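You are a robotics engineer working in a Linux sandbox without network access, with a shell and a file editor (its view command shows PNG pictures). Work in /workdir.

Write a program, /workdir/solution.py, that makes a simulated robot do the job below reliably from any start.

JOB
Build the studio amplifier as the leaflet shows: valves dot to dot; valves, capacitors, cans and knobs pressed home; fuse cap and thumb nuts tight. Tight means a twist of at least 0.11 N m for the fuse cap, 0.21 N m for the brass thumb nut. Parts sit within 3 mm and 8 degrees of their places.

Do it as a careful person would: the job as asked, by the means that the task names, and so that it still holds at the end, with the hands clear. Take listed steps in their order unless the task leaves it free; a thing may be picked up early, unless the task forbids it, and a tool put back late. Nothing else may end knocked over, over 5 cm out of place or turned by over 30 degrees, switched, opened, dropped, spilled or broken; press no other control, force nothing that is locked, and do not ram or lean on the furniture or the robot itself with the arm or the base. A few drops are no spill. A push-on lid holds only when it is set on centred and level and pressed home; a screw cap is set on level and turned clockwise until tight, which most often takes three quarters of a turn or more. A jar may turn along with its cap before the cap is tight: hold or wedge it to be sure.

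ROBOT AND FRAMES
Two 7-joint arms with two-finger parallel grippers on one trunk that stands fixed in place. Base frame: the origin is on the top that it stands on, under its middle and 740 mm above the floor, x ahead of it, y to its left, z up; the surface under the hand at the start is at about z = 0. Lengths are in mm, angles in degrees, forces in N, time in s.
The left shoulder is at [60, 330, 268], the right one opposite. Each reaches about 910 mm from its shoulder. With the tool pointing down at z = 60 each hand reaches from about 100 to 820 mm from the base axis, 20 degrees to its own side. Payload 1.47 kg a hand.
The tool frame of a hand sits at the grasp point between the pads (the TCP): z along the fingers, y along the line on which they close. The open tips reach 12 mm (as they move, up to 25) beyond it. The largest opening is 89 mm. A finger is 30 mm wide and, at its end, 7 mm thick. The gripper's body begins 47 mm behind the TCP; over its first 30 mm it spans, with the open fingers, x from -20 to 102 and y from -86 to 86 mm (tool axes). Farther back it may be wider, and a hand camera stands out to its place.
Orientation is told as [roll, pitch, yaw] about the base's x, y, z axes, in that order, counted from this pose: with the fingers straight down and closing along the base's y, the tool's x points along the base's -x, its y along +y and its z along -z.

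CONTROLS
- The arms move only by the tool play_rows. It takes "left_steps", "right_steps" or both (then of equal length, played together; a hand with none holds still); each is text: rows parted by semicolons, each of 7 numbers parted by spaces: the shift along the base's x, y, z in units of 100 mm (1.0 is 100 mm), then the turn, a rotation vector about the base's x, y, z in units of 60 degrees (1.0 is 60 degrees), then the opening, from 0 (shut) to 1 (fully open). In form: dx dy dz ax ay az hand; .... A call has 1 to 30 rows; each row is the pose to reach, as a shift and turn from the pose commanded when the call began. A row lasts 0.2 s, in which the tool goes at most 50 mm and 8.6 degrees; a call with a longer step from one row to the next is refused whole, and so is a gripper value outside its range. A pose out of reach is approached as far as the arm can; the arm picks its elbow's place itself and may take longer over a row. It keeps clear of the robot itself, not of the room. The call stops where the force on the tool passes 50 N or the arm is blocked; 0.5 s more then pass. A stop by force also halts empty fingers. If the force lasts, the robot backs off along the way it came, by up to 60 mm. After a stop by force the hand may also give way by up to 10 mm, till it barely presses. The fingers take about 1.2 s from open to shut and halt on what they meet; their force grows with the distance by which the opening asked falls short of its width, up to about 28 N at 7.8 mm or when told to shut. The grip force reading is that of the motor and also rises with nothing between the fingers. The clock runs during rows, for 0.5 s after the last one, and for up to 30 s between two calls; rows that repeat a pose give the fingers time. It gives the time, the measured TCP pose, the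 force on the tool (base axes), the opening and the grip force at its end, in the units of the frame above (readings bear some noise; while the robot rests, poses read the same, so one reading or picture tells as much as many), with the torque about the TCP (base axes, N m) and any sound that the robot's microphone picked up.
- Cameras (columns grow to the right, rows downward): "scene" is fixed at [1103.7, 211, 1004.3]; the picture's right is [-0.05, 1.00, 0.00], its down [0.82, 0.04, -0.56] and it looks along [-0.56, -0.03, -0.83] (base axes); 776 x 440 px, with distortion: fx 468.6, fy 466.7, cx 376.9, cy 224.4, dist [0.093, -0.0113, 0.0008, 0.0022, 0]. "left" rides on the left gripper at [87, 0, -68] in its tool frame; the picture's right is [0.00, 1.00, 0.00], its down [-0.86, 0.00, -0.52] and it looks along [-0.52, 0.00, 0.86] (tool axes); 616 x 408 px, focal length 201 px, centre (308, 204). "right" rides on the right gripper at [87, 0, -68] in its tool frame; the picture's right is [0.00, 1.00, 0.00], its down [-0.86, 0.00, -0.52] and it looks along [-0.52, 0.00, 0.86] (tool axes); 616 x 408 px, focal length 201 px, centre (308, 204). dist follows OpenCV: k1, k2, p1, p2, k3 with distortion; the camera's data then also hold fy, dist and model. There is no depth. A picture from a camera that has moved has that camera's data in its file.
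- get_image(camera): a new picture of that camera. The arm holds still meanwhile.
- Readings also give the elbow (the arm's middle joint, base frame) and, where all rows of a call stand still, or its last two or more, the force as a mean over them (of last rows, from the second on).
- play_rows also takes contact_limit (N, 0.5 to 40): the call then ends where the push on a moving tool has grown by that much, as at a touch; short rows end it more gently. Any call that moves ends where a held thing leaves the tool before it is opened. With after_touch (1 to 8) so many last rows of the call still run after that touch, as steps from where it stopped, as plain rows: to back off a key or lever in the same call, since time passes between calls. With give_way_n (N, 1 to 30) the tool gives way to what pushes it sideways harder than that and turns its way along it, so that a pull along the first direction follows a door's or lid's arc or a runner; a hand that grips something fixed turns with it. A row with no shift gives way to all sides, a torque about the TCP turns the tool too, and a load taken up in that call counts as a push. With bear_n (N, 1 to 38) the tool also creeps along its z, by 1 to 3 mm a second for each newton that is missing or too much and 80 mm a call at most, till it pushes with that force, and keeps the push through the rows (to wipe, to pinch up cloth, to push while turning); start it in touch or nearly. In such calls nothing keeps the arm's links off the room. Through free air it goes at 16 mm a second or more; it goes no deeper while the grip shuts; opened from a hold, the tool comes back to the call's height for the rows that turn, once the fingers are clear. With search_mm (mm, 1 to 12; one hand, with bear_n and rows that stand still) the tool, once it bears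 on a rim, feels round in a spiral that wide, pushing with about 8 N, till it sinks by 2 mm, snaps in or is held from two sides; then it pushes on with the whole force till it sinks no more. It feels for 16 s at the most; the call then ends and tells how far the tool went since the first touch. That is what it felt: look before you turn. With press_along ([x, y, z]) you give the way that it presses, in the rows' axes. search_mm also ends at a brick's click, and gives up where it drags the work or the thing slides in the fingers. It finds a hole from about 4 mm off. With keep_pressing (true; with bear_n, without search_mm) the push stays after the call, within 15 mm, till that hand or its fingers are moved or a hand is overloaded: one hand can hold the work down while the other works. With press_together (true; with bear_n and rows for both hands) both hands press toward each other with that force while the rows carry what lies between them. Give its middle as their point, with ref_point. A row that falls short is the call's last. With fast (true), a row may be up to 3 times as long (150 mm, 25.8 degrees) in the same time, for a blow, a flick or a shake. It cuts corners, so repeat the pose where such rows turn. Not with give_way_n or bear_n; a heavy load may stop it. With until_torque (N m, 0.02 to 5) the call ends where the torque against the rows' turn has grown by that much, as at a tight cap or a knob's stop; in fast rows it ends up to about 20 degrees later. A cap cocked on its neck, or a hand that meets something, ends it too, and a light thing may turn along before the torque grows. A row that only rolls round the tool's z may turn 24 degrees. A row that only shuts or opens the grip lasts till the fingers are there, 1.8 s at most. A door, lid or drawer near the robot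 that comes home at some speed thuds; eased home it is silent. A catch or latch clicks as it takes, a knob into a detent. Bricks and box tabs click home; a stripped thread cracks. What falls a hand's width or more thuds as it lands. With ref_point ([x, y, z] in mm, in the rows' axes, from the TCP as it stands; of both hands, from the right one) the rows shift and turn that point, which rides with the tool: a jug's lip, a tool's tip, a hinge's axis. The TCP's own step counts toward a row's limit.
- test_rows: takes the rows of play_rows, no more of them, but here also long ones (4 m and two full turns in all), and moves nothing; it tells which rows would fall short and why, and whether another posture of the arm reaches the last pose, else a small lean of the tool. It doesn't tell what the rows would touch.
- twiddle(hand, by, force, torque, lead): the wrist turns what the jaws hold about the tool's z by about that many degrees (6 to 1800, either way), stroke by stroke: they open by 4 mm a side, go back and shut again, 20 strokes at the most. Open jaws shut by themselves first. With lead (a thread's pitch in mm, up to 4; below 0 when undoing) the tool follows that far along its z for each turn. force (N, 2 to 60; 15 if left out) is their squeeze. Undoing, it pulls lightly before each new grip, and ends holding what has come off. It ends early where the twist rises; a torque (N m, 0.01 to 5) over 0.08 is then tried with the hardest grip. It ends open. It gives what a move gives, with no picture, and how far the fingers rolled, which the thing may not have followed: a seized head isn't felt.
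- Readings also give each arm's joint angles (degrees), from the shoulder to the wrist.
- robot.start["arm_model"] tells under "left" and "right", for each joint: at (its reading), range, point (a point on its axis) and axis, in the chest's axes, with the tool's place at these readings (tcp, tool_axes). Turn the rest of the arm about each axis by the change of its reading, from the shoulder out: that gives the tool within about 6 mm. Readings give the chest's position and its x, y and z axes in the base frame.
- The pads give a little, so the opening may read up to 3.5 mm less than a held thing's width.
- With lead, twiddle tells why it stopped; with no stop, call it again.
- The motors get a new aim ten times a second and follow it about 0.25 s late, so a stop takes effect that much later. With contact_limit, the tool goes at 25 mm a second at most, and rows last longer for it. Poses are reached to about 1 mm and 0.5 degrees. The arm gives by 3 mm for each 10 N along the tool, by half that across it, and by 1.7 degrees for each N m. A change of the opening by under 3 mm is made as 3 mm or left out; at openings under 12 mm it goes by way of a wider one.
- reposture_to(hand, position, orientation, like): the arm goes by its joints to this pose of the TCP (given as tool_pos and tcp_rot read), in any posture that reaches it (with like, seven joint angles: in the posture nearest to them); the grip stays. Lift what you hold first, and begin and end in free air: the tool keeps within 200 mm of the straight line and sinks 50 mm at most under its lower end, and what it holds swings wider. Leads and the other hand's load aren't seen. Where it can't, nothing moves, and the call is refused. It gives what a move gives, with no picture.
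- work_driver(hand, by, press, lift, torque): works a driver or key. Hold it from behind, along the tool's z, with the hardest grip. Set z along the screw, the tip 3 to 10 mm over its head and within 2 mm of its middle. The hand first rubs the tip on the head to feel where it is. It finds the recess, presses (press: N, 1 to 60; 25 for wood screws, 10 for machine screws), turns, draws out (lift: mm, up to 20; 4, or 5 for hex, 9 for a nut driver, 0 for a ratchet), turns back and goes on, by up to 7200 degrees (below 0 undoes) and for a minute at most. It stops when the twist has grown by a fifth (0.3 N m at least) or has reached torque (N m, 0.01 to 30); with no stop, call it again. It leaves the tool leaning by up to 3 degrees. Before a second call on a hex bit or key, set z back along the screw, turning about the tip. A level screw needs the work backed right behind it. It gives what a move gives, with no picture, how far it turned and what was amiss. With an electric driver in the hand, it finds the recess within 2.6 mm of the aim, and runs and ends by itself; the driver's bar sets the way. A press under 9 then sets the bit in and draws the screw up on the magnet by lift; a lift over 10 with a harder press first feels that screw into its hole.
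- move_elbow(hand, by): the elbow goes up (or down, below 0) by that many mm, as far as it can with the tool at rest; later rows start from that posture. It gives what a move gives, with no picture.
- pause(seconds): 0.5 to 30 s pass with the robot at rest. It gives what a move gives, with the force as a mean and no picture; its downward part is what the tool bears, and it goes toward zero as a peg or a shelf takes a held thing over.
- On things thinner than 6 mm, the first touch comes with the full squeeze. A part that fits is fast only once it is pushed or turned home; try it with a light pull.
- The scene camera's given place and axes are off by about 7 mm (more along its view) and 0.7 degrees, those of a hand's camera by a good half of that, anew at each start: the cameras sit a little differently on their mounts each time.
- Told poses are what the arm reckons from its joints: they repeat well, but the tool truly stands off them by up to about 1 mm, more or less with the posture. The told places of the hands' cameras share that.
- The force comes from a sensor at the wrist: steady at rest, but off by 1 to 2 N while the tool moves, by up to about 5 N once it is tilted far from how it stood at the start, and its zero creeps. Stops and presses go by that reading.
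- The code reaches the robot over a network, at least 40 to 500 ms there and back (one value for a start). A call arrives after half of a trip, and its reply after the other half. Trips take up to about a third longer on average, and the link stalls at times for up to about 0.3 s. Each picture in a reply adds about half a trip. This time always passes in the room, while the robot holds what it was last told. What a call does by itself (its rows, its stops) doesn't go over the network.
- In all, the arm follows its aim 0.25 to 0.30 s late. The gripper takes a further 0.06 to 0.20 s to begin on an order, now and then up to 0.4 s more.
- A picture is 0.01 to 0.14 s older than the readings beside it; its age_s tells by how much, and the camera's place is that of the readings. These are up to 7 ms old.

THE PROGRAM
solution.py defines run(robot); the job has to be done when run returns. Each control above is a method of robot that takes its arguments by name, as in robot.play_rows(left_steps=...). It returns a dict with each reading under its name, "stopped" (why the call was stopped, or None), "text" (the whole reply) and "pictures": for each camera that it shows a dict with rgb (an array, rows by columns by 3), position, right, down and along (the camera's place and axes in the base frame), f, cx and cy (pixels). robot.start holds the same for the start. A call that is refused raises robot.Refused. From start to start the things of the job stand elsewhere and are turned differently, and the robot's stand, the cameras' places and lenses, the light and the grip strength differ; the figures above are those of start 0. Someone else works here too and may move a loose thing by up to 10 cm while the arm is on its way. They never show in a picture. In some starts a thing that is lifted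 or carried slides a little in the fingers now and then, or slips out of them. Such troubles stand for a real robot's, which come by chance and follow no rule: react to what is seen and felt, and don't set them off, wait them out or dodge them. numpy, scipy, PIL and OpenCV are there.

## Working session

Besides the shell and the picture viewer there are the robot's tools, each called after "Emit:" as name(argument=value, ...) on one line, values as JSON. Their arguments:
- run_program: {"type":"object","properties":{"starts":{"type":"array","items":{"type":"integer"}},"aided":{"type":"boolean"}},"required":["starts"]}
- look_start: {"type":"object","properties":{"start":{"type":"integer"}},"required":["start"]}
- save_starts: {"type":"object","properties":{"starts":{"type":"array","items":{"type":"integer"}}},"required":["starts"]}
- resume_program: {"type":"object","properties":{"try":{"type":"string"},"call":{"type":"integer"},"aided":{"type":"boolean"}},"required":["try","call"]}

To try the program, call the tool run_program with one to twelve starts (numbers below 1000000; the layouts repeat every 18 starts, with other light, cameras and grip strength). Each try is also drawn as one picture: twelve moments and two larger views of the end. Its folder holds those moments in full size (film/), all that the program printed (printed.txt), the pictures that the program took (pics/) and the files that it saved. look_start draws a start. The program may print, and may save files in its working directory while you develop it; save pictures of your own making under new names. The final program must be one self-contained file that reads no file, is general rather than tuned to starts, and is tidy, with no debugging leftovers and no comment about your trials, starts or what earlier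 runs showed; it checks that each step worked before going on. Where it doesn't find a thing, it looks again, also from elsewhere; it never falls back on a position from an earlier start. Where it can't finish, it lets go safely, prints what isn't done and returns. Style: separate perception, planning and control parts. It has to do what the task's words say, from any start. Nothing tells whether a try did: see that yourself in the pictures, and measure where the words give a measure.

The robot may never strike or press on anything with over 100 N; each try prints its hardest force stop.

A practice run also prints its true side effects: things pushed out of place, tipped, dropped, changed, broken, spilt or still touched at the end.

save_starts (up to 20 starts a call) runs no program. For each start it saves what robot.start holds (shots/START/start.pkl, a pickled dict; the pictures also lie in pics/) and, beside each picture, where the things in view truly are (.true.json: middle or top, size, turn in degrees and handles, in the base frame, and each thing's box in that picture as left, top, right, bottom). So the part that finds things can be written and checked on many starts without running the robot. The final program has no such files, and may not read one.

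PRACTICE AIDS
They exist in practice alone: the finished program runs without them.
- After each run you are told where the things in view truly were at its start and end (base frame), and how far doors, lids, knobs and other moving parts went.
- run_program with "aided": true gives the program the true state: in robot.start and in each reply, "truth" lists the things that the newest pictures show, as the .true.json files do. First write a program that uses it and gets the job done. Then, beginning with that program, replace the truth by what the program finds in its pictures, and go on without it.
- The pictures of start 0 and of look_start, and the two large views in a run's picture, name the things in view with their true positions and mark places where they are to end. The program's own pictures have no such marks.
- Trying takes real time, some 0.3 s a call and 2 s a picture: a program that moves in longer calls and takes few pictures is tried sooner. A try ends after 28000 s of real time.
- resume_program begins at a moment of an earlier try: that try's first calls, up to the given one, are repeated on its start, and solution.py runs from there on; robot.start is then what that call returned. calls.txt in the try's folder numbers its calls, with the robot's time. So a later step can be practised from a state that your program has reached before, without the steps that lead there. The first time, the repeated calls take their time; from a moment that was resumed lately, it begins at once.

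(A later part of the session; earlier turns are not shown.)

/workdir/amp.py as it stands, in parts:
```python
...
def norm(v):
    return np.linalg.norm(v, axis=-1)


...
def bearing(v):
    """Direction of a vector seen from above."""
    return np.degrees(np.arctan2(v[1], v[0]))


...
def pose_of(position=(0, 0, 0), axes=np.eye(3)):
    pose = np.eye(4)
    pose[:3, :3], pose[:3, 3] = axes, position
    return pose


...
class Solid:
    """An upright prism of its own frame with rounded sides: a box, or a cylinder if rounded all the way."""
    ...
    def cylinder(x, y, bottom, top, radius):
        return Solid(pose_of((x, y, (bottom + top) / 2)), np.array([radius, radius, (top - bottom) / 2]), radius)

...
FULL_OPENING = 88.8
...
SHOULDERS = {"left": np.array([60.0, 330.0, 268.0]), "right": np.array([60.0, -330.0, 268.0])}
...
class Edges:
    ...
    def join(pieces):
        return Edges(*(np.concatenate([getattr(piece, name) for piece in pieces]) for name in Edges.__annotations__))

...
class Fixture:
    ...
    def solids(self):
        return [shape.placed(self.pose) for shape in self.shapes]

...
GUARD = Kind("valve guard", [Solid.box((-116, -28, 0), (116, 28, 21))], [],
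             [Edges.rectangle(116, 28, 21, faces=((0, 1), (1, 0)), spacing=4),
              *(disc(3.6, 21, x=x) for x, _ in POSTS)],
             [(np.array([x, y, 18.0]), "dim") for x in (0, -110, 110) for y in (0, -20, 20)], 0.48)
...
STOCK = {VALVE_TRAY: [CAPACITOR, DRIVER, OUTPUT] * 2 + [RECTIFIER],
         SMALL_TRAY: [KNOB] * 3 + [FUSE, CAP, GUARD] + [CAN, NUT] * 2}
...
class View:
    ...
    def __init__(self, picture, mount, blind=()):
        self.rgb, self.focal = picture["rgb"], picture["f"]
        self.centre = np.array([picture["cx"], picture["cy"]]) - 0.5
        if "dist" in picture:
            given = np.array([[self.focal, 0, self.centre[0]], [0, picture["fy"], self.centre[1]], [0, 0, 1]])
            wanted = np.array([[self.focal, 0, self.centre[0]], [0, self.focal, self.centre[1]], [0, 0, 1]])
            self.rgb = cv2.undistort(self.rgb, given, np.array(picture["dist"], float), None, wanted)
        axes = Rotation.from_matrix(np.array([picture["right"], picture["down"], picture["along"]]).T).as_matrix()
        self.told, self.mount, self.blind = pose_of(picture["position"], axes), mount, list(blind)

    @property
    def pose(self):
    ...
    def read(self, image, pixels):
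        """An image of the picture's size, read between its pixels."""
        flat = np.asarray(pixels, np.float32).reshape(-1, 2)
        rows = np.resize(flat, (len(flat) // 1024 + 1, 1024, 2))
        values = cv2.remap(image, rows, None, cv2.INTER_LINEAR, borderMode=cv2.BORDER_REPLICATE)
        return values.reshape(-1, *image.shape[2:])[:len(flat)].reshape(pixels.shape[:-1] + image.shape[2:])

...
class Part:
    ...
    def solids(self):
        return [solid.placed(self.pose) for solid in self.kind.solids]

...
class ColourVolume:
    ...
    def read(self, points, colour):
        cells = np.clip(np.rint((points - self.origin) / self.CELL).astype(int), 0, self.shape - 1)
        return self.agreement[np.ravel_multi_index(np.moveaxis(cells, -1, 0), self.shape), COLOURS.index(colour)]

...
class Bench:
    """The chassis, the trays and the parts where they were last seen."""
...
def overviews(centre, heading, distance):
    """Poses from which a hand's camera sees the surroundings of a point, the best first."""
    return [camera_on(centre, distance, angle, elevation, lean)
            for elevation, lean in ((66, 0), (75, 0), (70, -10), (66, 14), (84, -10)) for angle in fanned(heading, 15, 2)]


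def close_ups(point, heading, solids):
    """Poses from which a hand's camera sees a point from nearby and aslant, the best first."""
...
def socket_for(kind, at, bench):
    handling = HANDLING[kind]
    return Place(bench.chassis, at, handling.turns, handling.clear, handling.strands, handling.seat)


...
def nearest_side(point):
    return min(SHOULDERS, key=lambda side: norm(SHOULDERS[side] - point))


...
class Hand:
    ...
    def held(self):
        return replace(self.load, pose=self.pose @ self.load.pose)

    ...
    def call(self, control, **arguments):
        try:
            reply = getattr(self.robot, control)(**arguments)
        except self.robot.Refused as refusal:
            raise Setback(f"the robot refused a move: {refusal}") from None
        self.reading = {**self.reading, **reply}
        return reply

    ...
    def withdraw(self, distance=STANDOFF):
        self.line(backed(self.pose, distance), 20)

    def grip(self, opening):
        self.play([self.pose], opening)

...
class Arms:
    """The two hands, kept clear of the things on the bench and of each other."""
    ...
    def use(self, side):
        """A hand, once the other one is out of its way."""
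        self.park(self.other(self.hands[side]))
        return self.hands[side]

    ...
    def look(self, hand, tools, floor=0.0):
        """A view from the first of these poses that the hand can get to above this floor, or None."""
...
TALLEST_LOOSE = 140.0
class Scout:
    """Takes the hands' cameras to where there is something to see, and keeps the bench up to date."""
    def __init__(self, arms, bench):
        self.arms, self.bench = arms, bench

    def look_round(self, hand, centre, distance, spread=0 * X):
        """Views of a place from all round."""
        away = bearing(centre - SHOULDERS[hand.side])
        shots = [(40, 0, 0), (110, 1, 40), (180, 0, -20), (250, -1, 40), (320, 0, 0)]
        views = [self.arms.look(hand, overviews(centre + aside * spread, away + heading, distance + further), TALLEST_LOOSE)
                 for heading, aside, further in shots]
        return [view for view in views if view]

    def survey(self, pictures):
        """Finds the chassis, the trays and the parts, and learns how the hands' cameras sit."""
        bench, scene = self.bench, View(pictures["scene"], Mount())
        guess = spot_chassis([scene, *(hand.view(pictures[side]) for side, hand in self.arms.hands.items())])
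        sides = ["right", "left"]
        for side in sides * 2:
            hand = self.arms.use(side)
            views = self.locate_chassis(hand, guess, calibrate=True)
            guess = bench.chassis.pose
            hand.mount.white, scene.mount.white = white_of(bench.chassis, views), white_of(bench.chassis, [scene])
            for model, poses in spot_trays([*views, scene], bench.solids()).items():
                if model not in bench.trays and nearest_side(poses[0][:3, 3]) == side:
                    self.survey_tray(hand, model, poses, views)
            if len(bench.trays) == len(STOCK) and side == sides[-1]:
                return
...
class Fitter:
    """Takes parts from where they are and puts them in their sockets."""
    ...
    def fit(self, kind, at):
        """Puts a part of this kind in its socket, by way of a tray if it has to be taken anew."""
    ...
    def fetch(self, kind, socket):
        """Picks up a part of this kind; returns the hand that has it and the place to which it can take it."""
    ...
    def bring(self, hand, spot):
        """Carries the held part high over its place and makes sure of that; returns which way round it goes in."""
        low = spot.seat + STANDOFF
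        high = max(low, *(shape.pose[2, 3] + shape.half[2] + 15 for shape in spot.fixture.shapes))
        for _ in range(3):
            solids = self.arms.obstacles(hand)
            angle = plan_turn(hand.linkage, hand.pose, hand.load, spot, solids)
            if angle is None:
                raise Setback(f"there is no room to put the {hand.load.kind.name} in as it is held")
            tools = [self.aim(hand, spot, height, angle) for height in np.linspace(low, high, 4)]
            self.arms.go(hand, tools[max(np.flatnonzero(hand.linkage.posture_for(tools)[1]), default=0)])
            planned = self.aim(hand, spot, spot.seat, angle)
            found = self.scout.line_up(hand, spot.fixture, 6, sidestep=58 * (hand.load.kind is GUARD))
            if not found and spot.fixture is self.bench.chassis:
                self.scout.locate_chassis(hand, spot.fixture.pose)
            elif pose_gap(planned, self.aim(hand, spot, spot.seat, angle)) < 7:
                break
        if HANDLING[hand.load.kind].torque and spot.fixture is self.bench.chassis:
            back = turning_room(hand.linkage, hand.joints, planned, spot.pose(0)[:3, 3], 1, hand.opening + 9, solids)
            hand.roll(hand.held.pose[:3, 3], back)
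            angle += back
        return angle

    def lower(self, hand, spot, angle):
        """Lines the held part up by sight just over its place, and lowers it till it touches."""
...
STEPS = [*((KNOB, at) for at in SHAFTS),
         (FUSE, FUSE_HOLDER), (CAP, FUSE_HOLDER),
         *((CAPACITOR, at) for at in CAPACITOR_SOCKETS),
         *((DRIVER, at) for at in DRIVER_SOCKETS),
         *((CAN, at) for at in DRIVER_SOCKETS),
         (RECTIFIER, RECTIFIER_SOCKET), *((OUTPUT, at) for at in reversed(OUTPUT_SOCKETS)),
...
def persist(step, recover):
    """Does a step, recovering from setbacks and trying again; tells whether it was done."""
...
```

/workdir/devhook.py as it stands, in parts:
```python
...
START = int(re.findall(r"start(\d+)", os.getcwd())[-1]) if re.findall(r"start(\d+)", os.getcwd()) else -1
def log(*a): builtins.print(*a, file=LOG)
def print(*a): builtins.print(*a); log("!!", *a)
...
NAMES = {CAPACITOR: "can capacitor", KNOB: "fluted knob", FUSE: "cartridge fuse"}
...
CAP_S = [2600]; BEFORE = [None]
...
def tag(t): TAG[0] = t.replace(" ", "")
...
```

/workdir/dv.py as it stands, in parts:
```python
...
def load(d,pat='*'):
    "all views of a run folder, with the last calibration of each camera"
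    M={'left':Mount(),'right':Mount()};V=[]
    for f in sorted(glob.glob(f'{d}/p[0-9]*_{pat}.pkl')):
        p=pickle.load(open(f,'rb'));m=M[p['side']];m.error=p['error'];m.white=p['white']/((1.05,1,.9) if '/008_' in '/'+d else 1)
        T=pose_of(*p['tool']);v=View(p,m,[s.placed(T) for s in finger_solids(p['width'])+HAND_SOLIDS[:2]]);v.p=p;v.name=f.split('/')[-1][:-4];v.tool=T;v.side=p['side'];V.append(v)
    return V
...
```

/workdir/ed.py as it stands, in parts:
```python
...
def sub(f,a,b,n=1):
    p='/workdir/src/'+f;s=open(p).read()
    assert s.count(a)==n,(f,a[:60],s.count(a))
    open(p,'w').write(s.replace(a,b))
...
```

```bash
cd /workdir; export OMP_NUM_THREADS=1 OPENBLAS_NUM_THREADS=1; cat > e1.py <<'EOF'
from ed import *
sub('80_fitter.py','''        for _ in range(3):
            self.lower(hand, spot, angle)
''','''        for turned in (0, 0.5, -0.5):
            self.lower(hand, spot, angle + turned)
''')
sub('40_views.py','''        self.told, self.mount, self.blind = pose_of(picture["position"], axes), mount, list(blind)
''','''        self.told, self.mount, self.blind = pose_of(picture["position"], axes), mount, list(blind)
        self.earlier = None      # a view from the same place, taken before the work began
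''')
sub('75_scout.py','''        self.arms, self.bench = arms, bench

    def look_round(self, hand, centre, distance, spread=0 * X):
        """Views of a place from all round."""
        away = bearing(centre - SHOULDERS[hand.side])
        shots = [(40, 0, 0), (110, 1, 40), (180, 0, -20), (250, -1, 40), (320, 0, 0)]
        views = [self.arms.look(hand, overviews(centre + aside * spread, away + heading, distance + further), TALLEST_LOOSE)
                 for heading, aside, further in shots]
        return [view for view in views if view]
''','''        self.arms, self.bench = arms, bench
        self.album = []          # the views of the survey, each with its hand and that hand's pose

    def look_round(self, hand, centre, distance, spread=0 * X):
        """Views of a place from all round."""
        away, views = bearing(centre - SHOULDERS[hand.side]), []
        for heading, aside, further in (40, 0, 0), (110, 1, 40), (180, 0, -20), (250, -1, 40), (320, 0, 0):
            view = self.arms.look(hand, overviews(centre + aside * spread, away + heading, distance + further), TALLEST_LOOSE)
            if view:
                views.append(view)
                if len(self.bench.trays) < len(STOCK):
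                    self.album.append((view, hand, hand.pose))
        return views

    def look_again(self):
        """The views of the survey, taken anew."""
        views = []
        for earlier, hand, pose in self.album:
            view = self.arms.look(self.arms.use(hand.side), [pose], TALLEST_LOOSE)
            if view:
                view.earlier = earlier
                views.append(view)
        return views
''')
EOF
python e1.py && ./mk.sh
cat > exp.py <<'EOF'
# ---- drop data experiment
def drop_experiment(robot):
    CAP_S[0] = 1150
    rng = np.random.default_rng(START)
    bench = Bench(); arms = Arms(robot, bench); scout = Scout(arms, bench); fitter = Fitter(arms, scout, bench)
    persist(lambda: scout.survey(robot.start["pictures"]), lambda: None)
    junk = []
    old_solids = Bench.solids
    Bench.solids = lambda self, without=None: old_solids(self, without) + junk
    records = []
    def scene_truth():
        rep = robot.get_image(camera="scene"); return rep.get("truth") or [], rep["pictures"]["scene"]
    def drop(kind, at):
        socket = socket_for(kind, at, bench)
        before = scene_truth()[0]
        hand, spot = fitter.fetch(kind, socket)
        share = rng.uniform(0.0, 0.95); state = {"done": False}
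        def hook(h, control, kw):
            key = h.side + "_steps"
            if control == "play_rows" and h.load and kw.get("fast") and not state["done"]:
                rows = [r.split() for r in kw[key].split(";")]; n = int(share * len(rows))
                rows = rows[:n + 3]
                for r in rows[n:]: r[6] = "%.4f" % min(1, (kind.width + 25) / FULL_OPENING)
                rows += [rows[-1]] * 3
                state["done"] = True
                return {**kw, key: ";".join(" ".join(r) for r in rows[:30])}
            return kw
        BEFORE[0] = hook
        try:
            fitter.bring(hand, spot)
        except Setback as e: log("dropped:", e)
        BEFORE[0] = None
        lost = hand.held.middle; hand.load = None; hand.grip(FULL_OPENING)
        hand.withdraw(max(300 - hand.pose[2, 3], 10)); hand.call("pause", seconds=4)
        tag("after"); hand.view(); now = list(TRUTH[0] or []) + scene_truth()[0]
        name = NAMES.get(kind, kind.name)
        known = [q.middle for q in bench.loose + bench.assembly if q.kind is kind] + [np.array(r["truth"]["centre"]) for r in records if r["kind"] == kind.name and r["truth"]]
        c = [t for t in now if t["name"] == name and all(norm(np.array(t["centre"]) - k) > 12 for k in known)]
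        t = c[0] if c else None
        rec = dict(kind=kind.name, lost=lost, source=fitter.source.middle, share=share, truth=t, views=[], count=COUNT[0])
        records.append(rec); log("DROP", kind.name, lost, t and {k: v for k, v in t.items() if k != "box"})
        if t and t["centre"][2] > -20:
            point = np.array(t["centre"], float); tag("drop" + kind.name)
            side = nearest_side(point)
            if 200 < norm((SHOULDERS[side] - point)[:2]) < 950:
                h, away = arms.use(side), bearing(point - SHOULDERS[side])
                for heading in (-115, 0, 115):
                    v = arms.look(h, close_ups(point, away + heading, bench.solids()), TALLEST_LOOSE + 20)
                    if v: rec["views"].append(v.name)
            r = max(t["size"]) / 2
            junk.append(Solid.cylinder(*point[:2], 0, t["foot_top_z"][1], r if kind is not GUARD else 60))
        pickle.dump(records, open("drops.pkl", "wb"))
    steps = list(STEPS)
    fits = [steps[i] for i in (int(rng.integers(0, 3)), 5 + int(rng.integers(0, 2)), 7 + int(rng.integers(0, 2)), 12 + int(rng.integers(0, 2)))][START % 2:]
    drops = [s for s in steps if s not in fits and s[0] is not GUARD]
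    drops = [drops[i] for i in rng.permutation(len(drops))]
    drops.insert(int(rng.integers(3, 12)), (GUARD, (0, 0)))
    for s in fits:
        try: fitter.fit(*s)
        except Setback as e:
            log("fit failed", e)
            for h in arms.hands.values():
                if h.load: h.load = None; h.grip(FULL_OPENING)
                h.withdraw()
    for i, s in enumerate(drops):
        try: drop(*s)
        except Setback as e:
            log("drop failed", e); BEFORE[0] = None
            for h in arms.hands.values():
                h.load = None
                if h.pose[2, 3] < 190:
                    with suppress(Setback): h.withdraw()
        if i % 4 == 3 or i == len(drops) - 1:
            tag(f"again{i}")
            with suppress(Setback):
                pairs = [(v.name, v.earlier.name) for v in scout.look_again()]
                tr, pic = scene_truth()
                pickle.dump(dict(pairs=pairs, truth=tr, scene=pic, drops=len(records)), open(f"again{i:02d}.pkl", "wb"))
Scout.take_stock = lambda self, near=(): None
EXPERIMENTS = {s: drop_experiment for s in range(78, 90)}
EOF
cat amp.py devhook.py exp.py > solution.py; python -c "import ast;ast.parse(open('solution.py').read())"; rm -f log.txt; sed -n 1,80p mock.py
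```

```text
"kinematic stand-in for the robot: checks row limits, reach and the program's logic"
from lay import *
import amp
class Fake:
    class Refused(Exception): pass
    def __init__(s,st,L):
        s.start=st;s.L=L;s.t=0;s.n=0;s.pics=0;s.repo=0;s.short=0
        s.q={k:np.array(st[k+'_joint angles']) for k in L};s.T={k:L[k].forward(s.q[k][None])[0][0] for k in L};s.w={k:88.8 for k in L};s.width=0
        s.start={**st,**s.rep()}
    def rep(s,stop=None):
        r=dict(stopped=stop,text='',time_s=s.t)
        for k in s.L:
            r[k+'_tool_pos']=s.T[k][:3,3];r[k+'_tcp_rot']=Rotation.from_matrix(s.T[k][:3,:3]@FINGERS_DOWN).as_euler('xyz',degrees=True);r[k+'_joint angles']=s.q[k];r[k+'_width']=s.w[k]
            r[k+'_contact_force']=r[k+'_wrist_torque']=[0,0,0]
        return r
    def play_rows(s,left_steps=None,right_steps=None,fast=False,**kw):
        k='left' if left_steps else 'right';rows=np.array([r.split() for r in (left_steps or right_steps).split(';')],float);T0=s.T[k];prev=T0;s.n+=1;s.t+=.8
        assert len(rows)<=30
        for r in rows:
            T=pose_of(T0[:3,3]+100*r[:3],Rotation.from_rotvec(60*r[3:6],degrees=True).as_matrix()@T0[:3,:3]);rv=rotation_vector(T[:3,:3]@prev[:3,:3].T);d=norm(T[:3,3]-prev[:3,3])
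            lim=25.8 if fast else 24 if norm(np.cross(rv,T[:3,2]))<1 else 8.6
            assert d<=(150 if fast else 50) and norm(rv)<=lim,(d,rv,fast)
            q,miss=s.L[k].solve(s.q[k][None],T[None],12);s.q[k]=q[0];prev=T;s.t+=.2
            s.T[k]=T if miss[0]<3 else s.L[k].forward(q)[0][0]
        s.short+=miss[0]>=3;s.w[k]=rows[-1,6]*88.8 or s.width
        return s.rep()
    def reposture_to(s,hand,position,orientation,like):
        s.repo+=1;s.t+=3;s.q[hand]=np.array(like);s.T[hand]=pose_of(position,Rotation.from_euler('xyz',orientation,degrees=True).as_matrix()@FINGERS_DOWN);return s.rep()
ROLL=Hand.roll
def test(s):
    b,L,st=layout(s);R=Fake(st,L);arms=Arms(R,b);sc=Scout(arms,b);F=Fitter(arms,sc,b);out=[]
    for K in b.missing: b.loose.append(Part(K,b.tray_of(K).pose@pose_of((-60,100,6))))
    def view(h,p=None): R.pics+=1;R.t+=.4;return type("V",(),dict(blind=[]))()
    Hand.view=view;amp.fit_part=lambda p,*a:replace(p,score=1);amp.read_mark=lambda *a:0
    sc.confirm=lambda *a:True;sc.check_load=lambda *a:True;sc.line_up=lambda h,*a,**k:h.view() is not None
    pick=F.pick
    def mypick(h,p,g): R.width=p.kind.width;pick(h,p,g)
    F.pick=mypick
    def touch(h,goal,f,stride=3): h.line(goal,stride);return bool(h.load) and f==3 and stride==3
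    Hand.touch=touch
    def push(h,*a): h.snapped=True
    Hand.push=push;turned=[];sc.read_pointer=lambda *a:0
    def myroll(h,c,a,*x,**k):
        ROLL(h,c,a,*x,**k)
        if 'bear_n' in k:
            turned.append(-a)
            if sum(turned)>HANDLING[h.load.kind].thread: return True
    Hand.roll=myroll
    for side in('right','left'):
        h=arms.use(side);n=[len(sc.look_round(h,place(b.chassis.pose,PLATE*Z),300,50*b.chassis.pose[:3,0]))]
        n+=[len(sc.look_round(h,place(t.pose,TRAY_TOP*Z),330)) for t in b.trays.values() if nearest_side(t.pose[:3,3])==side];out.append(str(n))
    sc.take_stock()
    for K,at in STEPS:
        turned.clear();r0=R.repo
        try: F.fit(K,at)
        except Setback as e:
            out.append(f'{K.name}: {e}');break
        if turned: out.append(str(turned[:2]))
        if R.repo>r0: out.append(f'{K.name[:3]}R{R.repo-r0}')
    print(s,f't{R.t:.0f} calls{R.n} pics{R.pics} short{R.short}',*out,flush=True)
for s in map(int,sys.argv[1:]): test(s)
```

Emit:
run_program(starts=[78,79,80,81,82,83,84,85,86,87,88,89], aided=true)

```text
start 78: the program ran to its end; ended at 1178 s after 544 calls; force stops 0; side effects: none; picture: runs/013_start78/film.png
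truly, at the start (base frame, mm): amplifier chassis middle [400.0, 138.0, 92.0], turned 45.0 degrees; cartridge fuse middle [771.0, 371.0, 24.0], turned 31.0 degrees; valve guard middle [621.0, 459.0, 31.0], turned 31.0 degrees; can capacitor middle [271.0, -175.0, 50.0], turned 45.0 degrees; can capacitor middle [172.0, -133.0, 50.0], turned 45.0 degrees; driver valve middle [293.0, -300.0, 14.0], turned -133.0 degrees; driver valve middle [334.0, -223.0, 40.0], turned -141.0 degrees; rectifier valve middle [169.0, 140.0, 54.0], turned -173.0 degrees; output valve middle [235.0, -69.0, 65.0], turned 45.0 degrees; output valve middle [87.0, -77.0, 65.0], turned 45.0 degrees; fluted knob middle [656.0, 222.0, 29.0], turned 31.0 degrees; fluted knob middle [708.0, 253.0, 29.0], turned 31.0 degrees; fluted knob middle [760.0, 283.0, 29.0], turned 31.0 degrees; shield can middle [608.0, 362.0, 57.0], turned 31.0 degrees; shield can middle [694.0, 413.0, 57.0], turned 31.0 degrees; fuse cap middle [811.0, 314.0, 33.0], turned 31.0 degrees
truly, at the end (base frame, mm): amplifier chassis middle [400.0, 138.0, 92.0], turned 45.0 degrees; cartridge fuse middle [673.0, 272.0, 25.0], turned -22.0 degrees; valve guard middle [623.0, 459.0, 31.0], turned 31.0 degrees; can capacitor middle [336.0, 170.0, 80.0], turned 45.0 degrees; can capacitor middle [362.0, 110.0, 66.0], turned -111.0 degrees; driver valve middle [293.0, -300.0, 14.0], turned -133.0 degrees; driver valve middle [352.0, -6.0, 76.0], turned 45.0 degrees; rectifier valve middle [286.0, 121.0, 170.0], turned 179.0 degrees; output valve middle [399.0, 138.0, 95.0], turned 45.0 degrees; output valve middle [21.0, -122.0, 34.0], turned 139.0 degrees; fluted knob middle [510.0, 152.0, 62.0], turned 46.0 degrees;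 fluted knob middle [366.0, -89.0, 12.0], turned -108.0 degrees; fluted knob middle [640.0, 210.0, 29.0], turned 7.0 degrees; shield can middle [608.0, 362.0, 57.0], turned 31.0 degrees; shield can middle [384.0, 48.0, 79.0], turned -172.0 degrees; fuse cap middle [625.0, 167.0, 13.0], turned -164.0 degrees
time cap

start 79: the program ran to its end; ended at 1155 s after 590 calls; force stops 0; side effects: amp capacitor0 on the floor; amp nut1 on the floor; amp output1 broken; picture: runs/013_start79/film.png
truly, at the start (base frame, mm): amplifier chassis middle [400.0, 138.0, 92.0], turned 45.0 degrees; cartridge fuse middle [763.0, 399.0, 24.0], turned 40.0 degrees; valve guard middle [600.0, 460.0, 31.0], turned 40.0 degrees; can capacitor middle [303.0, -299.0, 16.0], turned -138.0 degrees; can capacitor middle [182.0, -139.0, 50.0], turned 42.0 degrees; driver valve middle [223.0, -237.0, 46.0], turned 42.0 degrees; driver valve middle [334.0, -136.0, 46.0], turned 42.0 degrees; rectifier valve middle [126.0, 94.0, 54.0], turned -35.0 degrees; output valve middle [249.0, -79.0, 65.0], turned 42.0 degrees; output valve middle [100.0, -78.0, 65.0], turned 42.0 degrees; fluted knob middle [675.0, 233.0, 29.0], turned 40.0 degrees; fluted knob middle [721.0, 271.0, 29.0], turned 40.0 degrees; fluted knob middle [766.0, 310.0, 29.0], turned 40.0 degrees; shield can middle [604.0, 362.0, 57.0], turned 40.0 degrees; shield can middle [680.0, 427.0, 57.0], turned 40.0 degrees; fuse cap middle [812.0, 349.0, 33.0], turned 40.0 degrees
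truly, at the end (base frame, mm): amplifier chassis middle [400.0, 138.0, 92.0], turned 45.0 degrees; cartridge fuse middle [600.0, 244.0, 5.0], turned -46.0 degrees; valve guard middle [600.0, 460.0, 31.0], turned 40.0 degrees; can capacitor middle [791.0, -1050.0, -724.0], turned 46.0 degrees; can capacitor middle [376.0, 210.0, 80.0], turned 45.0 degrees; driver valve middle [398.0, 40.0, 76.0], turned 45.0 degrees; rectifier valve middle [422.0, 102.0, 68.0], turned 128.0 degrees; output valve middle [443.0, 181.0, 95.0], turned 45.0 degrees; output valve middle [-4619.0, 11917.0, -60741.0], turned -140.0 degrees; fluted knob middle [737.0, 423.0, 29.0], turned 29.0 degrees; fluted knob middle [524.0, 86.0, 9.0], turned -7.0 degrees; fluted knob middle [766.0, 310.0, 29.0], turned 40.0 degrees; shield can middle [521.0, 292.0, 21.0], turned 44.0 degrees; shield can middle [615.0, 405.0, 53.0], turned -107.0 degrees; fuse cap middle [808.0, 341.0, 33.0], turned 46.0 degrees; brass thumb nut middle [646.0, 297.0, 28.0], turned 40.0 degrees
time cap

start 80: the program ran to its end; ended at 1151 s after 540 calls; force stops 0; side effects: amp shield1 on the floor; amp fuse cap on the floor; amp rectifier broken; picture: runs/013_start80/film.png
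truly, at the start (base frame, mm): amplifier chassis middle [400.0, 138.0, 92.0], turned 45.0 degrees; cartridge fuse middle [809.0, 272.0, 19.0], turned 89.0 degrees; valve guard middle [584.0, 421.0, 31.0], turned 57.0 degrees; can capacitor middle [279.0, -187.0, 50.0], turned 45.0 degrees; can capacitor middle [180.0, -145.0, 50.0], turned 45.0 degrees; driver valve middle [226.0, -240.0, 46.0], turned 45.0 degrees; driver valve middle [308.0, -251.0, 40.0], turned 23.0 degrees; rectifier valve middle [120.0, 25.0, 54.0], turned -134.0 degrees; output valve middle [244.0, -81.0, 65.0], turned 45.0 degrees; output valve middle [95.0, -88.0, 65.0], turned 45.0 degrees; fluted knob middle [720.0, 224.0, 29.0], turned 57.0 degrees; fluted knob middle [753.0, 274.0, 29.0], turned 57.0 degrees; fluted knob middle [786.0, 324.0, 29.0], turned 57.0 degrees; shield can middle [615.0, 328.0, 57.0], turned 57.0 degrees; shield can middle [670.0, 412.0, 57.0], turned 57.0 degrees; fuse cap middle [819.0, 375.0, 33.0], turned 57.0 degrees
truly, at the end (base frame, mm): amplifier chassis middle [400.0, 138.0, 92.0], turned 45.0 degrees; cartridge fuse middle [657.0, 134.0, 5.0], turned -96.0 degrees; valve guard middle [597.0, 408.0, 31.0], turned 60.0 degrees; can capacitor middle [375.0, 210.0, 80.0], turned 45.0 degrees; can capacitor middle [199.0, -100.0, 36.0], turned -20.0 degrees; driver valve middle [196.0, 80.0, 14.0], turned 18.0 degrees; driver valve middle [352.0, -6.0, 76.0], turned 45.0 degrees; output valve middle [443.0, 181.0, 95.0], turned 45.0 degrees; output valve middle [68.0, -11.0, 26.0], turned -140.0 degrees; fluted knob middle [700.0, 178.0, 12.0], turned 138.0 degrees; fluted knob middle [333.0, 49.0, 59.0], turned 31.0 degrees; fluted knob middle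 [510.0, 152.0, 62.0], turned 45.0 degrees; shield can middle [688.0, 238.0, 41.0], turned -65.0 degrees; shield can middle [818.0, 470.0, -719.0], turned 92.0 degrees; fuse cap middle [838.0, -97.0, -728.0], turned -159.0 degrees; brass thumb nut middle [664.0, 187.0, 14.0], turned -79.0 degrees
time cap

start 81: the simulator could not run this start; take another

start 82: the program ran to its end; ended at 1157 s after 542 calls; force stops 0; side effects: amp knob2 on the floor; amp guard was dropped, not set down; amp output1 was dropped, not set down; amp nut0 was dropped, not set down; amp capacitor0 was dropped, not set down; picture: runs/013_start82/film.png
truly, at the start (base frame, mm): amplifier chassis middle [400.0, 138.0, 92.0], turned 45.0 degrees; cartridge fuse middle [755.0, 369.0, 24.0], turned 33.0 degrees; valve guard middle [602.0, 451.0, 31.0], turned 33.0 degrees; can capacitor middle [268.0, -11.0, 37.0], turned -68.0 degrees; can capacitor middle [168.0, -153.0, 50.0], turned 47.0 degrees; driver valve middle [330.0, -231.0, 40.0], turned 142.0 degrees; driver valve middle [358.0, -190.0, 40.0], turned 49.0 degrees; rectifier valve middle [121.0, 87.0, 54.0], turned -113.0 degrees; output valve middle [230.0, -88.0, 65.0], turned 47.0 degrees; output valve middle [81.0, -99.0, 65.0], turned 47.0 degrees; fluted knob middle [645.0, 216.0, 29.0], turned 33.0 degrees; fluted knob middle [696.0, 248.0, 29.0], turned 33.0 degrees; fluted knob middle [747.0, 280.0, 29.0], turned 33.0 degrees; shield can middle [593.0, 354.0, 57.0], turned 33.0 degrees; shield can middle [677.0, 408.0, 57.0], turned 33.0 degrees; fuse cap middle [797.0, 313.0, 33.0], turned 33.0 degrees
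truly, at the end (base frame, mm): amplifier chassis middle [400.0, 138.0, 92.0], turned 45.0 degrees; cartridge fuse middle [571.0, 220.0, 5.0], turned -151.0 degrees; valve guard middle [530.0, 261.0, 106.0], turned 38.0 degrees; can capacitor middle [120.0, 70.0, 16.0], turned 91.0 degrees; can capacitor middle [375.0, 210.0, 80.0], turned 45.0 degrees; driver valve middle [398.0, 40.0, 76.0], turned 45.0 degrees; driver valve middle [432.0, -9.0, 15.0], turned 160.0 degrees; rectifier valve middle [152.0, 170.0, 18.0], turned -15.0 degrees; output valve middle [400.0, 138.0, 95.0], turned 45.0 degrees; output valve middle [186.0, 124.0, 20.0], turned 1.0 degrees; fluted knob middle [588.0, 220.0, 15.0], turned 81.0 degrees; fluted knob middle [510.0, 152.0, 62.0], turned 45.0 degrees; shield can middle [658.0, 351.0, 41.0], turned 102.0 degrees; shield can middle [674.0, 94.0, 21.0], turned 173.0 degrees; fuse cap middle [638.0, 183.0, 32.0], turned 24.0 degrees; brass thumb nut middle [624.0, 284.0, 28.0], turned 44.0 degrees
time cap

start 83: the simulator could not run this start; take another

start 84: the program ran to its end; ended at 1172 s after 525 calls; force stops 0; side effects: amp shield1 on the floor; amp driver1 broken; picture: runs/013_start84/film.png
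truly, at the start (base frame, mm): amplifier chassis middle [400.0, 138.0, 92.0], turned 45.0 degrees; cartridge fuse middle [792.0, 366.0, 24.0], turned 44.0 degrees; valve guard middle [625.0, 415.0, 31.0], turned 44.0 degrees; can capacitor middle [276.0, -189.0, 50.0], turned 43.0 degrees; can capacitor middle [179.0, -142.0, 50.0], turned 43.0 degrees; driver valve middle [221.0, -240.0, 46.0], turned 43.0 degrees; driver valve middle [372.0, -236.0, 14.0], turned -132.0 degrees; rectifier valve middle [82.0, 66.0, 18.0], turned 45.0 degrees; output valve middle [245.0, -81.0, 65.0], turned 43.0 degrees; output valve middle [96.0, -83.0, 65.0], turned 43.0 degrees; fluted knob middle [715.0, 194.0, 29.0], turned 44.0 degrees; fluted knob middle [758.0, 236.0, 29.0], turned 44.0 degrees; fluted knob middle [801.0, 278.0, 29.0], turned 44.0 degrees; shield can middle [636.0, 318.0, 57.0], turned 44.0 degrees; shield can middle [707.0, 388.0, 57.0], turned 44.0 degrees; fuse cap middle [844.0, 320.0, 33.0], turned 44.0 degrees
truly, at the end (base frame, mm): amplifier chassis middle [400.0, 138.0, 92.0], turned 45.0 degrees; cartridge fuse middle [792.0, 366.0, 24.0], turned 44.0 degrees; valve guard middle [572.0, 350.0, 31.0], turned 103.0 degrees; can capacitor middle [376.0, 210.0, 80.0], turned 45.0 degrees; can capacitor middle [250.0, -21.0, 36.0], turned -54.0 degrees; driver valve middle [352.0, -6.0, 76.0], turned 45.0 degrees; driver valve middle [-6722.0, 9763.0, -60765.0], turned 5.0 degrees; rectifier valve middle [82.0, 66.0, 18.0], turned 45.0 degrees; output valve middle [324.0, -66.0, 33.0], turned 92.0 degrees; output valve middle [398.0, 139.0, 95.0], turned 45.0 degrees; fluted knob middle [476.0, 118.0, 62.0], turned 45.0 degrees; fluted knob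 middle [734.0, 255.0, 32.0], turned -117.0 degrees; fluted knob middle [691.0, 230.0, 29.0], turned 62.0 degrees; shield can middle [640.0, 317.0, 57.0], turned 44.0 degrees; shield can middle [909.0, 524.0, -719.0], turned -52.0 degrees; fuse cap middle [719.0, 225.0, 32.0], turned 90.0 degrees
time cap

start 85: the program ran to its end; ended at 1151 s after 512 calls; force stops 0; side effects: none; picture: runs/013_start85/film.png
truly, at the start (base frame, mm): amplifier chassis middle [400.0, 138.0, 92.0], turned 45.0 degrees; cartridge fuse middle [751.0, 195.0, 19.0], turned -171.0 degrees; valve guard middle [570.0, 467.0, 31.0], turned 47.0 degrees; can capacitor middle [374.0, -183.0, 16.0], turned -53.0 degrees; can capacitor middle [173.0, -147.0, 50.0], turned 47.0 degrees; driver valve middle [222.0, -241.0, 46.0], turned 47.0 degrees; driver valve middle [267.0, -282.0, 40.0], turned 171.0 degrees; rectifier valve middle [216.0, 54.0, 51.0], turned 137.0 degrees; output valve middle [234.0, -81.0, 65.0], turned 47.0 degrees; output valve middle [86.0, -94.0, 65.0], turned 47.0 degrees; fluted knob middle [671.0, 250.0, 29.0], turned 47.0 degrees; fluted knob middle [712.0, 294.0, 29.0], turned 47.0 degrees; fluted knob middle [753.0, 338.0, 29.0], turned 47.0 degrees; shield can middle [585.0, 371.0, 57.0], turned 47.0 degrees; shield can middle [654.0, 444.0, 57.0], turned 47.0 degrees; fuse cap middle [794.0, 382.0, 33.0], turned 47.0 degrees
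truly, at the end (base frame, mm): amplifier chassis middle [400.0, 138.0, 92.0], turned 45.0 degrees; cartridge fuse middle [751.0, 195.0, 19.0], turned -171.0 degrees; valve guard middle [567.0, 466.0, 31.0], turned 47.0 degrees; can capacitor middle [374.0, -183.0, 16.0], turned -53.0 degrees; can capacitor middle [335.0, 170.0, 80.0], turned 45.0 degrees; driver valve middle [236.0, -118.0, 35.0], turned 94.0 degrees; rectifier valve middle [213.0, 45.0, 18.0], turned 40.0 degrees; output valve middle [443.0, 181.0, 95.0], turned 45.0 degrees; output valve middle [19.0, -159.0, 30.0], turned 89.0 degrees; fluted knob middle [671.0, 250.0, 29.0], turned 47.0 degrees; fluted knob middle [708.0, 281.0, 29.0], turned 52.0 degrees; fluted knob middle [735.0, 352.0, 29.0], turned 54.0 degrees; shield can middle [639.0, 306.0, 41.0], turned 60.0 degrees; shield can middle [398.0, 40.0, 88.0], turned 50.0 degrees; fuse cap middle [772.0, 381.0, 33.0], turned 47.0 degrees; brass thumb nut middle [613.0, 278.0, 28.0], turned -124.0 degrees
time cap

start 86: the program ran to its end; ended at 1153 s after 500 calls; force stops 0; side effects: none; picture: runs/013_start86/film.png
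truly, at the start (base frame, mm): amplifier chassis middle [400.0, 138.0, 92.0], turned 45.0 degrees; cartridge fuse middle [741.0, 419.0, 24.0], turned 58.0 degrees; valve guard middle [567.0, 429.0, 31.0], turned 58.0 degrees; can capacitor middle [278.0, -185.0, 50.0], turned 46.0 degrees; can capacitor middle [178.0, -144.0, 50.0], turned 46.0 degrees; driver valve middle [317.0, -235.0, 40.0], turned 16.0 degrees; driver valve middle [372.0, -188.0, 40.0], turned 47.0 degrees; rectifier valve middle [91.0, 78.0, 54.0], turned 20.0 degrees; output valve middle [241.0, -80.0, 65.0], turned 46.0 degrees; output valve middle [92.0, -89.0, 65.0], turned 46.0 degrees; fluted knob middle [706.0, 234.0, 29.0], turned 58.0 degrees; fluted knob middle [739.0, 285.0, 29.0], turned 58.0 degrees; fluted knob middle [771.0, 335.0, 29.0], turned 58.0 degrees; shield can middle [600.0, 337.0, 57.0], turned 58.0 degrees; shield can middle [653.0, 421.0, 57.0], turned 58.0 degrees; fuse cap middle [803.0, 386.0, 33.0], turned 58.0 degrees
truly, at the end (base frame, mm): amplifier chassis middle [400.0, 138.0, 92.0], turned 45.0 degrees; cartridge fuse middle [680.0, 460.0, 25.0], turned 24.0 degrees; valve guard middle [569.0, 429.0, 31.0], turned 58.0 degrees; can capacitor middle [279.0, -187.0, 50.0], turned 39.0 degrees; can capacitor middle [375.0, 210.0, 80.0], turned 45.0 degrees; driver valve middle [335.0, 31.0, 64.0], turned 88.0 degrees; driver valve middle [352.0, -6.0, 76.0], turned 45.0 degrees; rectifier valve middle [91.0, 78.0, 54.0], turned 20.0 degrees; output valve middle [443.0, 181.0, 95.0], turned 45.0 degrees; output valve middle [92.0, -89.0, 65.0], turned 46.0 degrees; fluted knob middle [510.0, 152.0, 62.0], turned 45.0 degrees; fluted knob middle [739.0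, 285.0, 29.0], turned 58.0 degrees; fluted knob middle [707.0, 247.0, 29.0], turned 52.0 degrees; shield can middle [550.0, 288.0, 39.0], turned -27.0 degrees; shield can middle [653.0, 421.0, 57.0], turned 58.0 degrees; fuse cap middle [696.0, 297.0, 32.0], turned -27.0 degrees
time cap

start 87: the simulator could not run this start; take another

start 88: the program ran to its end; ended at 1153 s after 549 calls; force stops 0; side effects: amp output1 was dropped, not set down; amp capacitor1 was dropped, not set down; amp rectifier was dropped, not set down; amp nut1 was dropped, not set down; amp nut0 was dropped, not set down; picture: runs/013_start88/film.png
truly, at the start (base frame, mm): amplifier chassis middle [433.0, 139.0, 92.0], turned -35.0 degrees; cartridge fuse middle [797.0, 365.0, 24.0], turned 32.0 degrees; valve guard middle [645.0, 449.0, 31.0], turned 32.0 degrees; can capacitor middle [279.0, -187.0, 50.0], turned 45.0 degrees; can capacitor middle [180.0, -145.0, 50.0], turned 45.0 degrees; driver valve middle [347.0, -213.0, 40.0], turned -61.0 degrees; driver valve middle [420.0, -80.0, 14.0], turned -52.0 degrees; rectifier valve middle [140.0, 91.0, 54.0], turned -40.0 degrees; output valve middle [244.0, -81.0, 65.0], turned 45.0 degrees; output valve middle [95.0, -88.0, 65.0], turned 45.0 degrees; fluted knob middle [686.0, 213.0, 29.0], turned 32.0 degrees; fluted knob middle [737.0, 245.0, 29.0], turned 32.0 degrees; fluted knob middle [788.0, 277.0, 29.0], turned 32.0 degrees; shield can middle [635.0, 352.0, 57.0], turned 32.0 degrees; shield can middle [719.0, 405.0, 57.0], turned 32.0 degrees; fuse cap middle [839.0, 309.0, 33.0], turned 32.0 degrees
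truly, at the end (base frame, mm): amplifier chassis middle [433.0, 139.0, 92.0], turned -35.0 degrees; cartridge fuse middle [763.0, 313.0, 39.0], turned 39.0 degrees; valve guard middle [645.0, 449.0, 31.0], turned 32.0 degrees; can capacitor middle [453.0, 207.0, 80.0], turned -35.0 degrees; can capacitor middle [200.0, -29.0, 36.0], turned 27.0 degrees; driver valve middle [337.0, 122.0, 76.0], turned -35.0 degrees; driver valve middle [-106.0, 142.0, 15.0], turned 164.0 degrees; rectifier valve middle [177.0, 27.0, 74.0], turned -45.0 degrees; output valve middle [433.0, 138.0, 95.0], turned -35.0 degrees; output valve middle [381.0, 153.0, 71.0], turned 13.0 degrees; fluted knob middle [682.0, 256.0, 29.0], turned 31.0 degrees; fluted knob middle [427.0, 60.0, 62.0], turned -34.0 degrees; fluted knob middle [543.0, 86.0, 59.0], turned -23.0 degrees; shield can middle [627.0, 375.0, 57.0], turned 20.0 degrees; shield can middle [719.0, 405.0, 57.0], turned 32.0 degrees; fuse cap middle [671.0, 154.0, 12.0], turned 60.0 degrees
time cap

start 89: the program ran to its end; ended at 1150 s after 544 calls; force stops 0; side effects: amp capacitor0 on the floor; amp output1 was dropped, not set down; amp guard was dropped, not set down; amp nut0 was dropped, not set down; amp nut1 was dropped, not set down; amp rectifier was dropped, not set down; picture: runs/013_start89/film.png
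truly, at the start (base frame, mm): amplifier chassis middle [400.0, 138.0, 92.0], turned 45.0 degrees; cartridge fuse middle [780.0, 380.0, 24.0], turned 34.0 degrees; valve guard middle [624.0, 458.0, 31.0], turned 34.0 degrees; can capacitor middle [314.0, -274.0, 16.0], turned 46.0 degrees; can capacitor middle [182.0, -125.0, 50.0], turned 42.0 degrees; driver valve middle [223.0, -222.0, 46.0], turned 42.0 degrees; driver valve middle [387.0, -161.0, 40.0], turned 171.0 degrees; rectifier valve middle [167.0, -3.0, 60.0], turned 42.0 degrees; output valve middle [249.0, -64.0, 65.0], turned 42.0 degrees; output valve middle [100.0, -64.0, 65.0], turned 42.0 degrees; fluted knob middle [674.0, 224.0, 29.0], turned 34.0 degrees; fluted knob middle [724.0, 258.0, 29.0], turned 34.0 degrees; fluted knob middle [773.0, 291.0, 29.0], turned 34.0 degrees; shield can middle [618.0, 361.0, 57.0], turned 34.0 degrees; shield can middle [700.0, 417.0, 57.0], turned 34.0 degrees; fuse cap middle [823.0, 325.0, 33.0], turned 34.0 degrees
truly, at the end (base frame, mm): amplifier chassis middle [400.0, 138.0, 92.0], turned 45.0 degrees; cartridge fuse middle [780.0, 380.0, 24.0], turned 34.0 degrees; valve guard middle [625.0, 454.0, 31.0], turned 35.0 degrees; can capacitor middle [204.0, -167.0, -724.0], turned 47.0 degrees; can capacitor middle [375.0, 210.0, 80.0], turned 45.0 degrees; driver valve middle [352.0, -6.0, 76.0], turned 45.0 degrees; rectifier valve middle [360.0, 98.0, 104.0], turned 50.0 degrees; output valve middle [399.0, 138.0, 95.0], turned 45.0 degrees; output valve middle [119.0, 64.0, 21.0], turned -26.0 degrees; fluted knob middle [549.0, 78.0, 12.0], turned -93.0 degrees; fluted knob middle [764.0, 351.0, 32.0], turned 97.0 degrees; fluted knob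 middle [773.0, 291.0, 29.0], turned 34.0 degrees; shield can middle [610.0, 214.0, 21.0], turned 27.0 degrees; shield can middle [700.0, 417.0, 57.0], turned 34.0 degrees; fuse cap middle [523.0, 185.0, 62.0], turned 75.0 degrees; brass thumb nut middle [654.0, 293.0, 28.0], turned 35.0 degrees
time cap
```

```bash
cd /workdir; ls runs/ | grep 013; du -sh runs/013_*; df -h . | tail -1; cat > t.py <<'EOF'
from dv import *
n=0
for d in sorted(glob.glob('runs/013_*')):
    if not glob.glob(d+'/drops.pkl'): continue
    for i,r in enumerate(pickle.load(open(d+'/drops.pkl','rb'))):
        t=r['truth'];n+=1
        print(d[-2:],i,r['kind'][:9].ljust(9),f"s{r['share']:.2f}",r['lost'].round().astype(int),*([np.array(t['centre']).astype(int),'tilt',t['tilt'],'z',t['foot_top_z'],f"d{norm(r['lost'][:2]-t['centre'][:2]):.0f}"] if t else ['-']))
print(n)
EOF
python t.py; grep -h "failed" runs/013_*/log.txt | sort | uniq -c
```

```text
013_start78
013_start79
013_start80
013_start81
013_start82
013_start83
013_start84
013_start85
013_start86
013_start87
013_start88
013_start89
178M	runs/013_start78
199M	runs/013_start79
173M	runs/013_start80
28M	runs/013_start81
180M	runs/013_start82
33M	runs/013_start83
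167M	runs/013_start84
163M	runs/013_start85
173M	runs/013_start86
28M	runs/013_start87
177M	runs/013_start88
177M	runs/013_start89
/dev/vda        252G   11G   71G  14% /
78 0 fuse cap  s0.81 [546 188 212] [625 167  13] tilt 180 z [0.0, 26.0] d82
78 1 thumb nut s0.24 [639 289 270] -
78 2 capacitor s0.68 [363 191 240] [360  86  66] tilt 90 z [47.0, 85.0] d105
78 3 rectifier s0.67 [355  93 251] [286 121 170] tilt 0 z [116.0, 223.0] d75
78 4 thumb nut s0.83 [330  66 270] -
78 5 output va s0.22 [ 86 -78 314] [  21 -122   34] tilt 96 z [-1.0, 68.0] d79
78 6 knob      s0.88 [442  83 206] [440  44  62] tilt 88 z [45.0, 80.0] d39
78 7 valve gua s0.11 [620 459 248] [623 459  31] tilt 0 z [20.0, 41.0] d3
78 8 knob      s0.41 [579 157 210] [640 210  29] tilt 0 z [20.0, 38.0] d81
78 9 shield ca s0.89 [398  39 235] [384  48  79] tilt 103 z [46.0, 112.0] d17
79 0 fuse      s0.59 [575 210 217] [600 244   5] tilt 90 z [-2.0, 12.0] d42
79 1 shield ca s0.11 [673 384 235] [615 405  53] tilt 68 z [11.0, 95.0] d62
79 2 fuse cap  s0.04 [792 348 210] [808 341  33] tilt 0 z [20.0, 46.0] d18
79 3 knob      s0.91 [443  83 207] [524  86   9] tilt 0 z [0.0, 18.0] d81
79 4 output va s0.05 [ 310 -170  256] [ 301 -230   38] tilt 89 z [14.0, 61.0] d61
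79 5 rectifier s0.83 [356  92 252] [422 102  68] tilt 90 z [43.0, 93.0] d67
79 6 knob      s0.80 [727 421 114] [728 423  29] tilt 0 z [20.0, 38.0] d2
79 7 shield ca s0.26 [654 299 193] [521 292  21] tilt 90 z [-7.0, 49.0] d134
79 8 thumb nut s0.90 [471 207 270] -
79 9 capacitor s0.71 [ 303 -301  385] [  791 -1050  -724] tilt 90 z [-744.0, -703.0] d894
79 10 driver va s0.04 [ 223 -238  204] [  27 -346   15] tilt 92 z [-7.0, 36.0] d224
80 0 driver va s0.71 [208 -15 165] [195  80  14] tilt 92 z [-3.0, 32.0] d96
80 1 output va s0.15 [113 -59 256] [ 68 -11  26] tilt 102 z [-12.0, 64.0] d66
80 2 knob      s0.80 [476 116 208] [333  49  59] tilt 0 z [50.0, 68.0] d158
80 3 knob      s0.29 [620 148 211] [692 178  12] tilt 88 z [-5.0, 30.0] d78
80 4 fuse cap  s0.58 [581 202 210] [ 838  -97 -728] tilt 89 z [-744.0, -711.0] d394
80 5 shield ca s0.28 [623 250 235] [ 818  470 -719] tilt 90 z [-747.0, -691.0] d294
80 6 fuse      s0.59 [584 196 217] [637 209  19] tilt 0 z [0.0, 38.0] d55
80 7 valve gua s0.28 [561 339 248] [597 408  31] tilt 0 z [20.0, 41.0] d78
80 8 thumb nut s0.51 [528 218 270] -
80 9 shield ca s0.55 [472  92 236] [688 238  41] tilt 91 z [13.0, 68.0] d261
82 0 shield ca s0.49 [540 119 235] [674  94  21] tilt 90 z [-7.0, 49.0] d137
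82 1 knob      s0.34 [608 177 211] [ 844   -5 -731] tilt 0 z [-740.0, -722.0] d299
82 2 fuse cap  s0.82 [547 188 211] [639 185  32] tilt 89 z [16.0, 49.0] d92
82 3 shield ca s0.08 [593 354 235] [658 351  41] tilt 89 z [12.0, 71.0] d65
82 4 thumb nut s0.10 [626 283 271] -
82 5 output va s0.47 [239  94 257] [167 122  21] tilt 85 z [-14.0, 56.0] d77
82 6 fuse      s0.72 [546 188 217] [574 221   5] tilt 90 z [-2.0, 12.0] d43
82 7 knob      s0.13 [648 217 210] [588 220  15] tilt 35 z [-3.0, 32.0] d60
82 8 valve gua s0.57 [489 211 249] [530 261 106] tilt 69 z [20.0, 192.0] d65
82 9 capacitor s0.39 [144 -34 185] [120  70  16] tilt 90 z [-7.0, 40.0] d107
82 10 driver va s0.70 [352  -6 237] [432  -9  15] tilt 92 z [-2.0, 32.0] d80
84 0 knob      s0.36 [611 141 210] [732 254  32] tilt 88 z [15.0, 50.0] d166
84 1 capacitor s0.40 [263  10 241] [250 -21  36] tilt 91 z [14.0, 58.0] d34
84 2 driver va s0.29 [ 366 -198  198] [ -6722   9763 -60765] tilt 165 z [-60809.0, -60721.0] d12226
84 3 knob      s0.34 [639 190 208] [691 231  29] tilt 0 z [20.0, 38.0] d66
84 4 valve gua s0.71 [428 152 248] [572 350  31] tilt 180 z [20.0, 41.0] d245
84 5 thumb nut s0.31 [642 264 270] -
84 6 thumb nut s0.52 [495 105 270] -
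84 7 shield ca s0.12 [635 318 236] [640 317  57] tilt 0 z [20.0, 94.0] d5
84 8 fuse cap  s0.40 [642 215 211] [719 225  32] tilt 89 z [20.0, 45.0] d78
85 0 rectifier s0.14 [190  32 203] [213  45  18] tilt 90 z [-1.0, 37.0] d27
85 1 driver va s0.49 [337 -42 238] [ 236 -118   35] tilt 92 z [13.0, 56.0] d126
85 2 thumb nut s0.07 [686 366 271] -
85 3 output va s0.93 [ 86 -93 375] [  19 -159   30] tilt 88 z [5.0, 55.0] d94
85 4 shield ca s0.91 [397  41 235] [398  40  88] tilt 0 z [51.0, 125.0] d2
85 5 fuse cap  s0.20 [748 347 211] [772 381  33] tilt 0 z [20.0, 46.0] d41
85 6 knob      s0.29 [657 242 209] [708 281  29] tilt 0 z [20.0, 38.0] d64
85 7 thumb nut s0.04 [636 311 231] -
85 8 shield ca s0.24 [558 247 235] [639 306  41] tilt 90 z [19.0, 63.0] d100
86 0 thumb nut s0.38 [586 246 270] -
86 1 fuse      s0.33 [663 309 218] [680 460  25] tilt 90 z [20.0, 30.0] d152
86 2 capacitor s0.14 [ 297 -155  240] [ 279 -187   50] tilt 0 z [7.0, 92.0] d37
86 3 valve gua s0.26 [561 386 249] [569 429  31] tilt 0 z [20.0, 41.0] d43
86 4 knob      s0.33 [646 184 211] [707 247  29] tilt 0 z [20.0, 38.0] d88
86 5 shield ca s0.36 [543 178 234] [550 288  39] tilt 74 z [1.0, 77.0] d110
86 6 driver va s0.91 [398  40 237] [335  31  64] tilt 92 z [47.0, 82.0] d63
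86 7 fuse cap  s0.59 [612 222 212] [696 297  32] tilt 89 z [16.0, 49.0] d113
88 0 thumb nut s0.35 [628 209 271] -
88 1 knob      s0.64 [483  37 211] [543  86  59] tilt 0 z [50.0, 68.0] d77
88 2 fuse cap  s0.58 [556  25 211] [671 154  12] tilt 89 z [0.0, 25.0] d172
88 3 thumb nut s0.20 [676 296 271] -
88 4 output va s0.82 [485 103 256] [381 153  71] tilt 85 z [42.0, 99.0] d115
88 5 fuse      s0.26 [733 249 217] [763 313  39] tilt 0 z [20.0, 58.0] d71
88 6 driver va s0.87 [184  11 145] [-106  142   15] tilt 92 z [-6.0, 35.0] d318
88 7 rectifier s0.52 [184  12 201] [177  27  74] tilt 0 z [20.0, 127.0] d17
88 8 knob      s0.92 [683 255 114] [682 256  29] tilt 0 z [20.0, 38.0] d1
89 0 thumb nut s0.17 [693 298 271] -
89 1 knob      s0.47 [529 156 210] [549  78  12] tilt 88 z [-5.0, 30.0] d81
89 2 rectifier s0.90 [355  94 251] [360  98 104] tilt 0 z [50.0, 157.0] d6
89 3 fuse cap  s0.85 [547 188 211] [523 185  62] tilt 89 z [46.0, 79.0] d24
89 4 capacitor s0.24 [ 314 -274  275] [ 204 -167 -724] tilt 90 z [-744.0, -703.0] d153
89 5 knob      s0.87 [707 337 113] [764 351  32] tilt 88 z [15.0, 50.0] d59
89 6 thumb nut s0.14 [653 293 271] -
89 7 driver va s0.71 [191 -20 145] [ 74 108  15] tilt 92 z [-7.0, 36.0] d173
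89 8 shield ca s0.31 [565 202 235] [610 214  21] tilt 90 z [0.0, 42.0] d47
89 9 output va s0.25 [160  22 256] [119  64  21] tilt 85 z [-11.0, 52.0] d59
89 10 valve gua s0.29 [603 375 248] [625 454  31] tilt 0 z [20.0, 41.0] d82
88
      1 drop failed no valve guard can be got at
      1 drop failed the capacitor slipped out of the fingers
      1 drop failed the hand met something on its way to the knob
      1 drop failed the knob was not where it had been seen
      1 drop failed the rectifier valve was not where it had been seen
      1 drop failed there is no clear way for the hand
```

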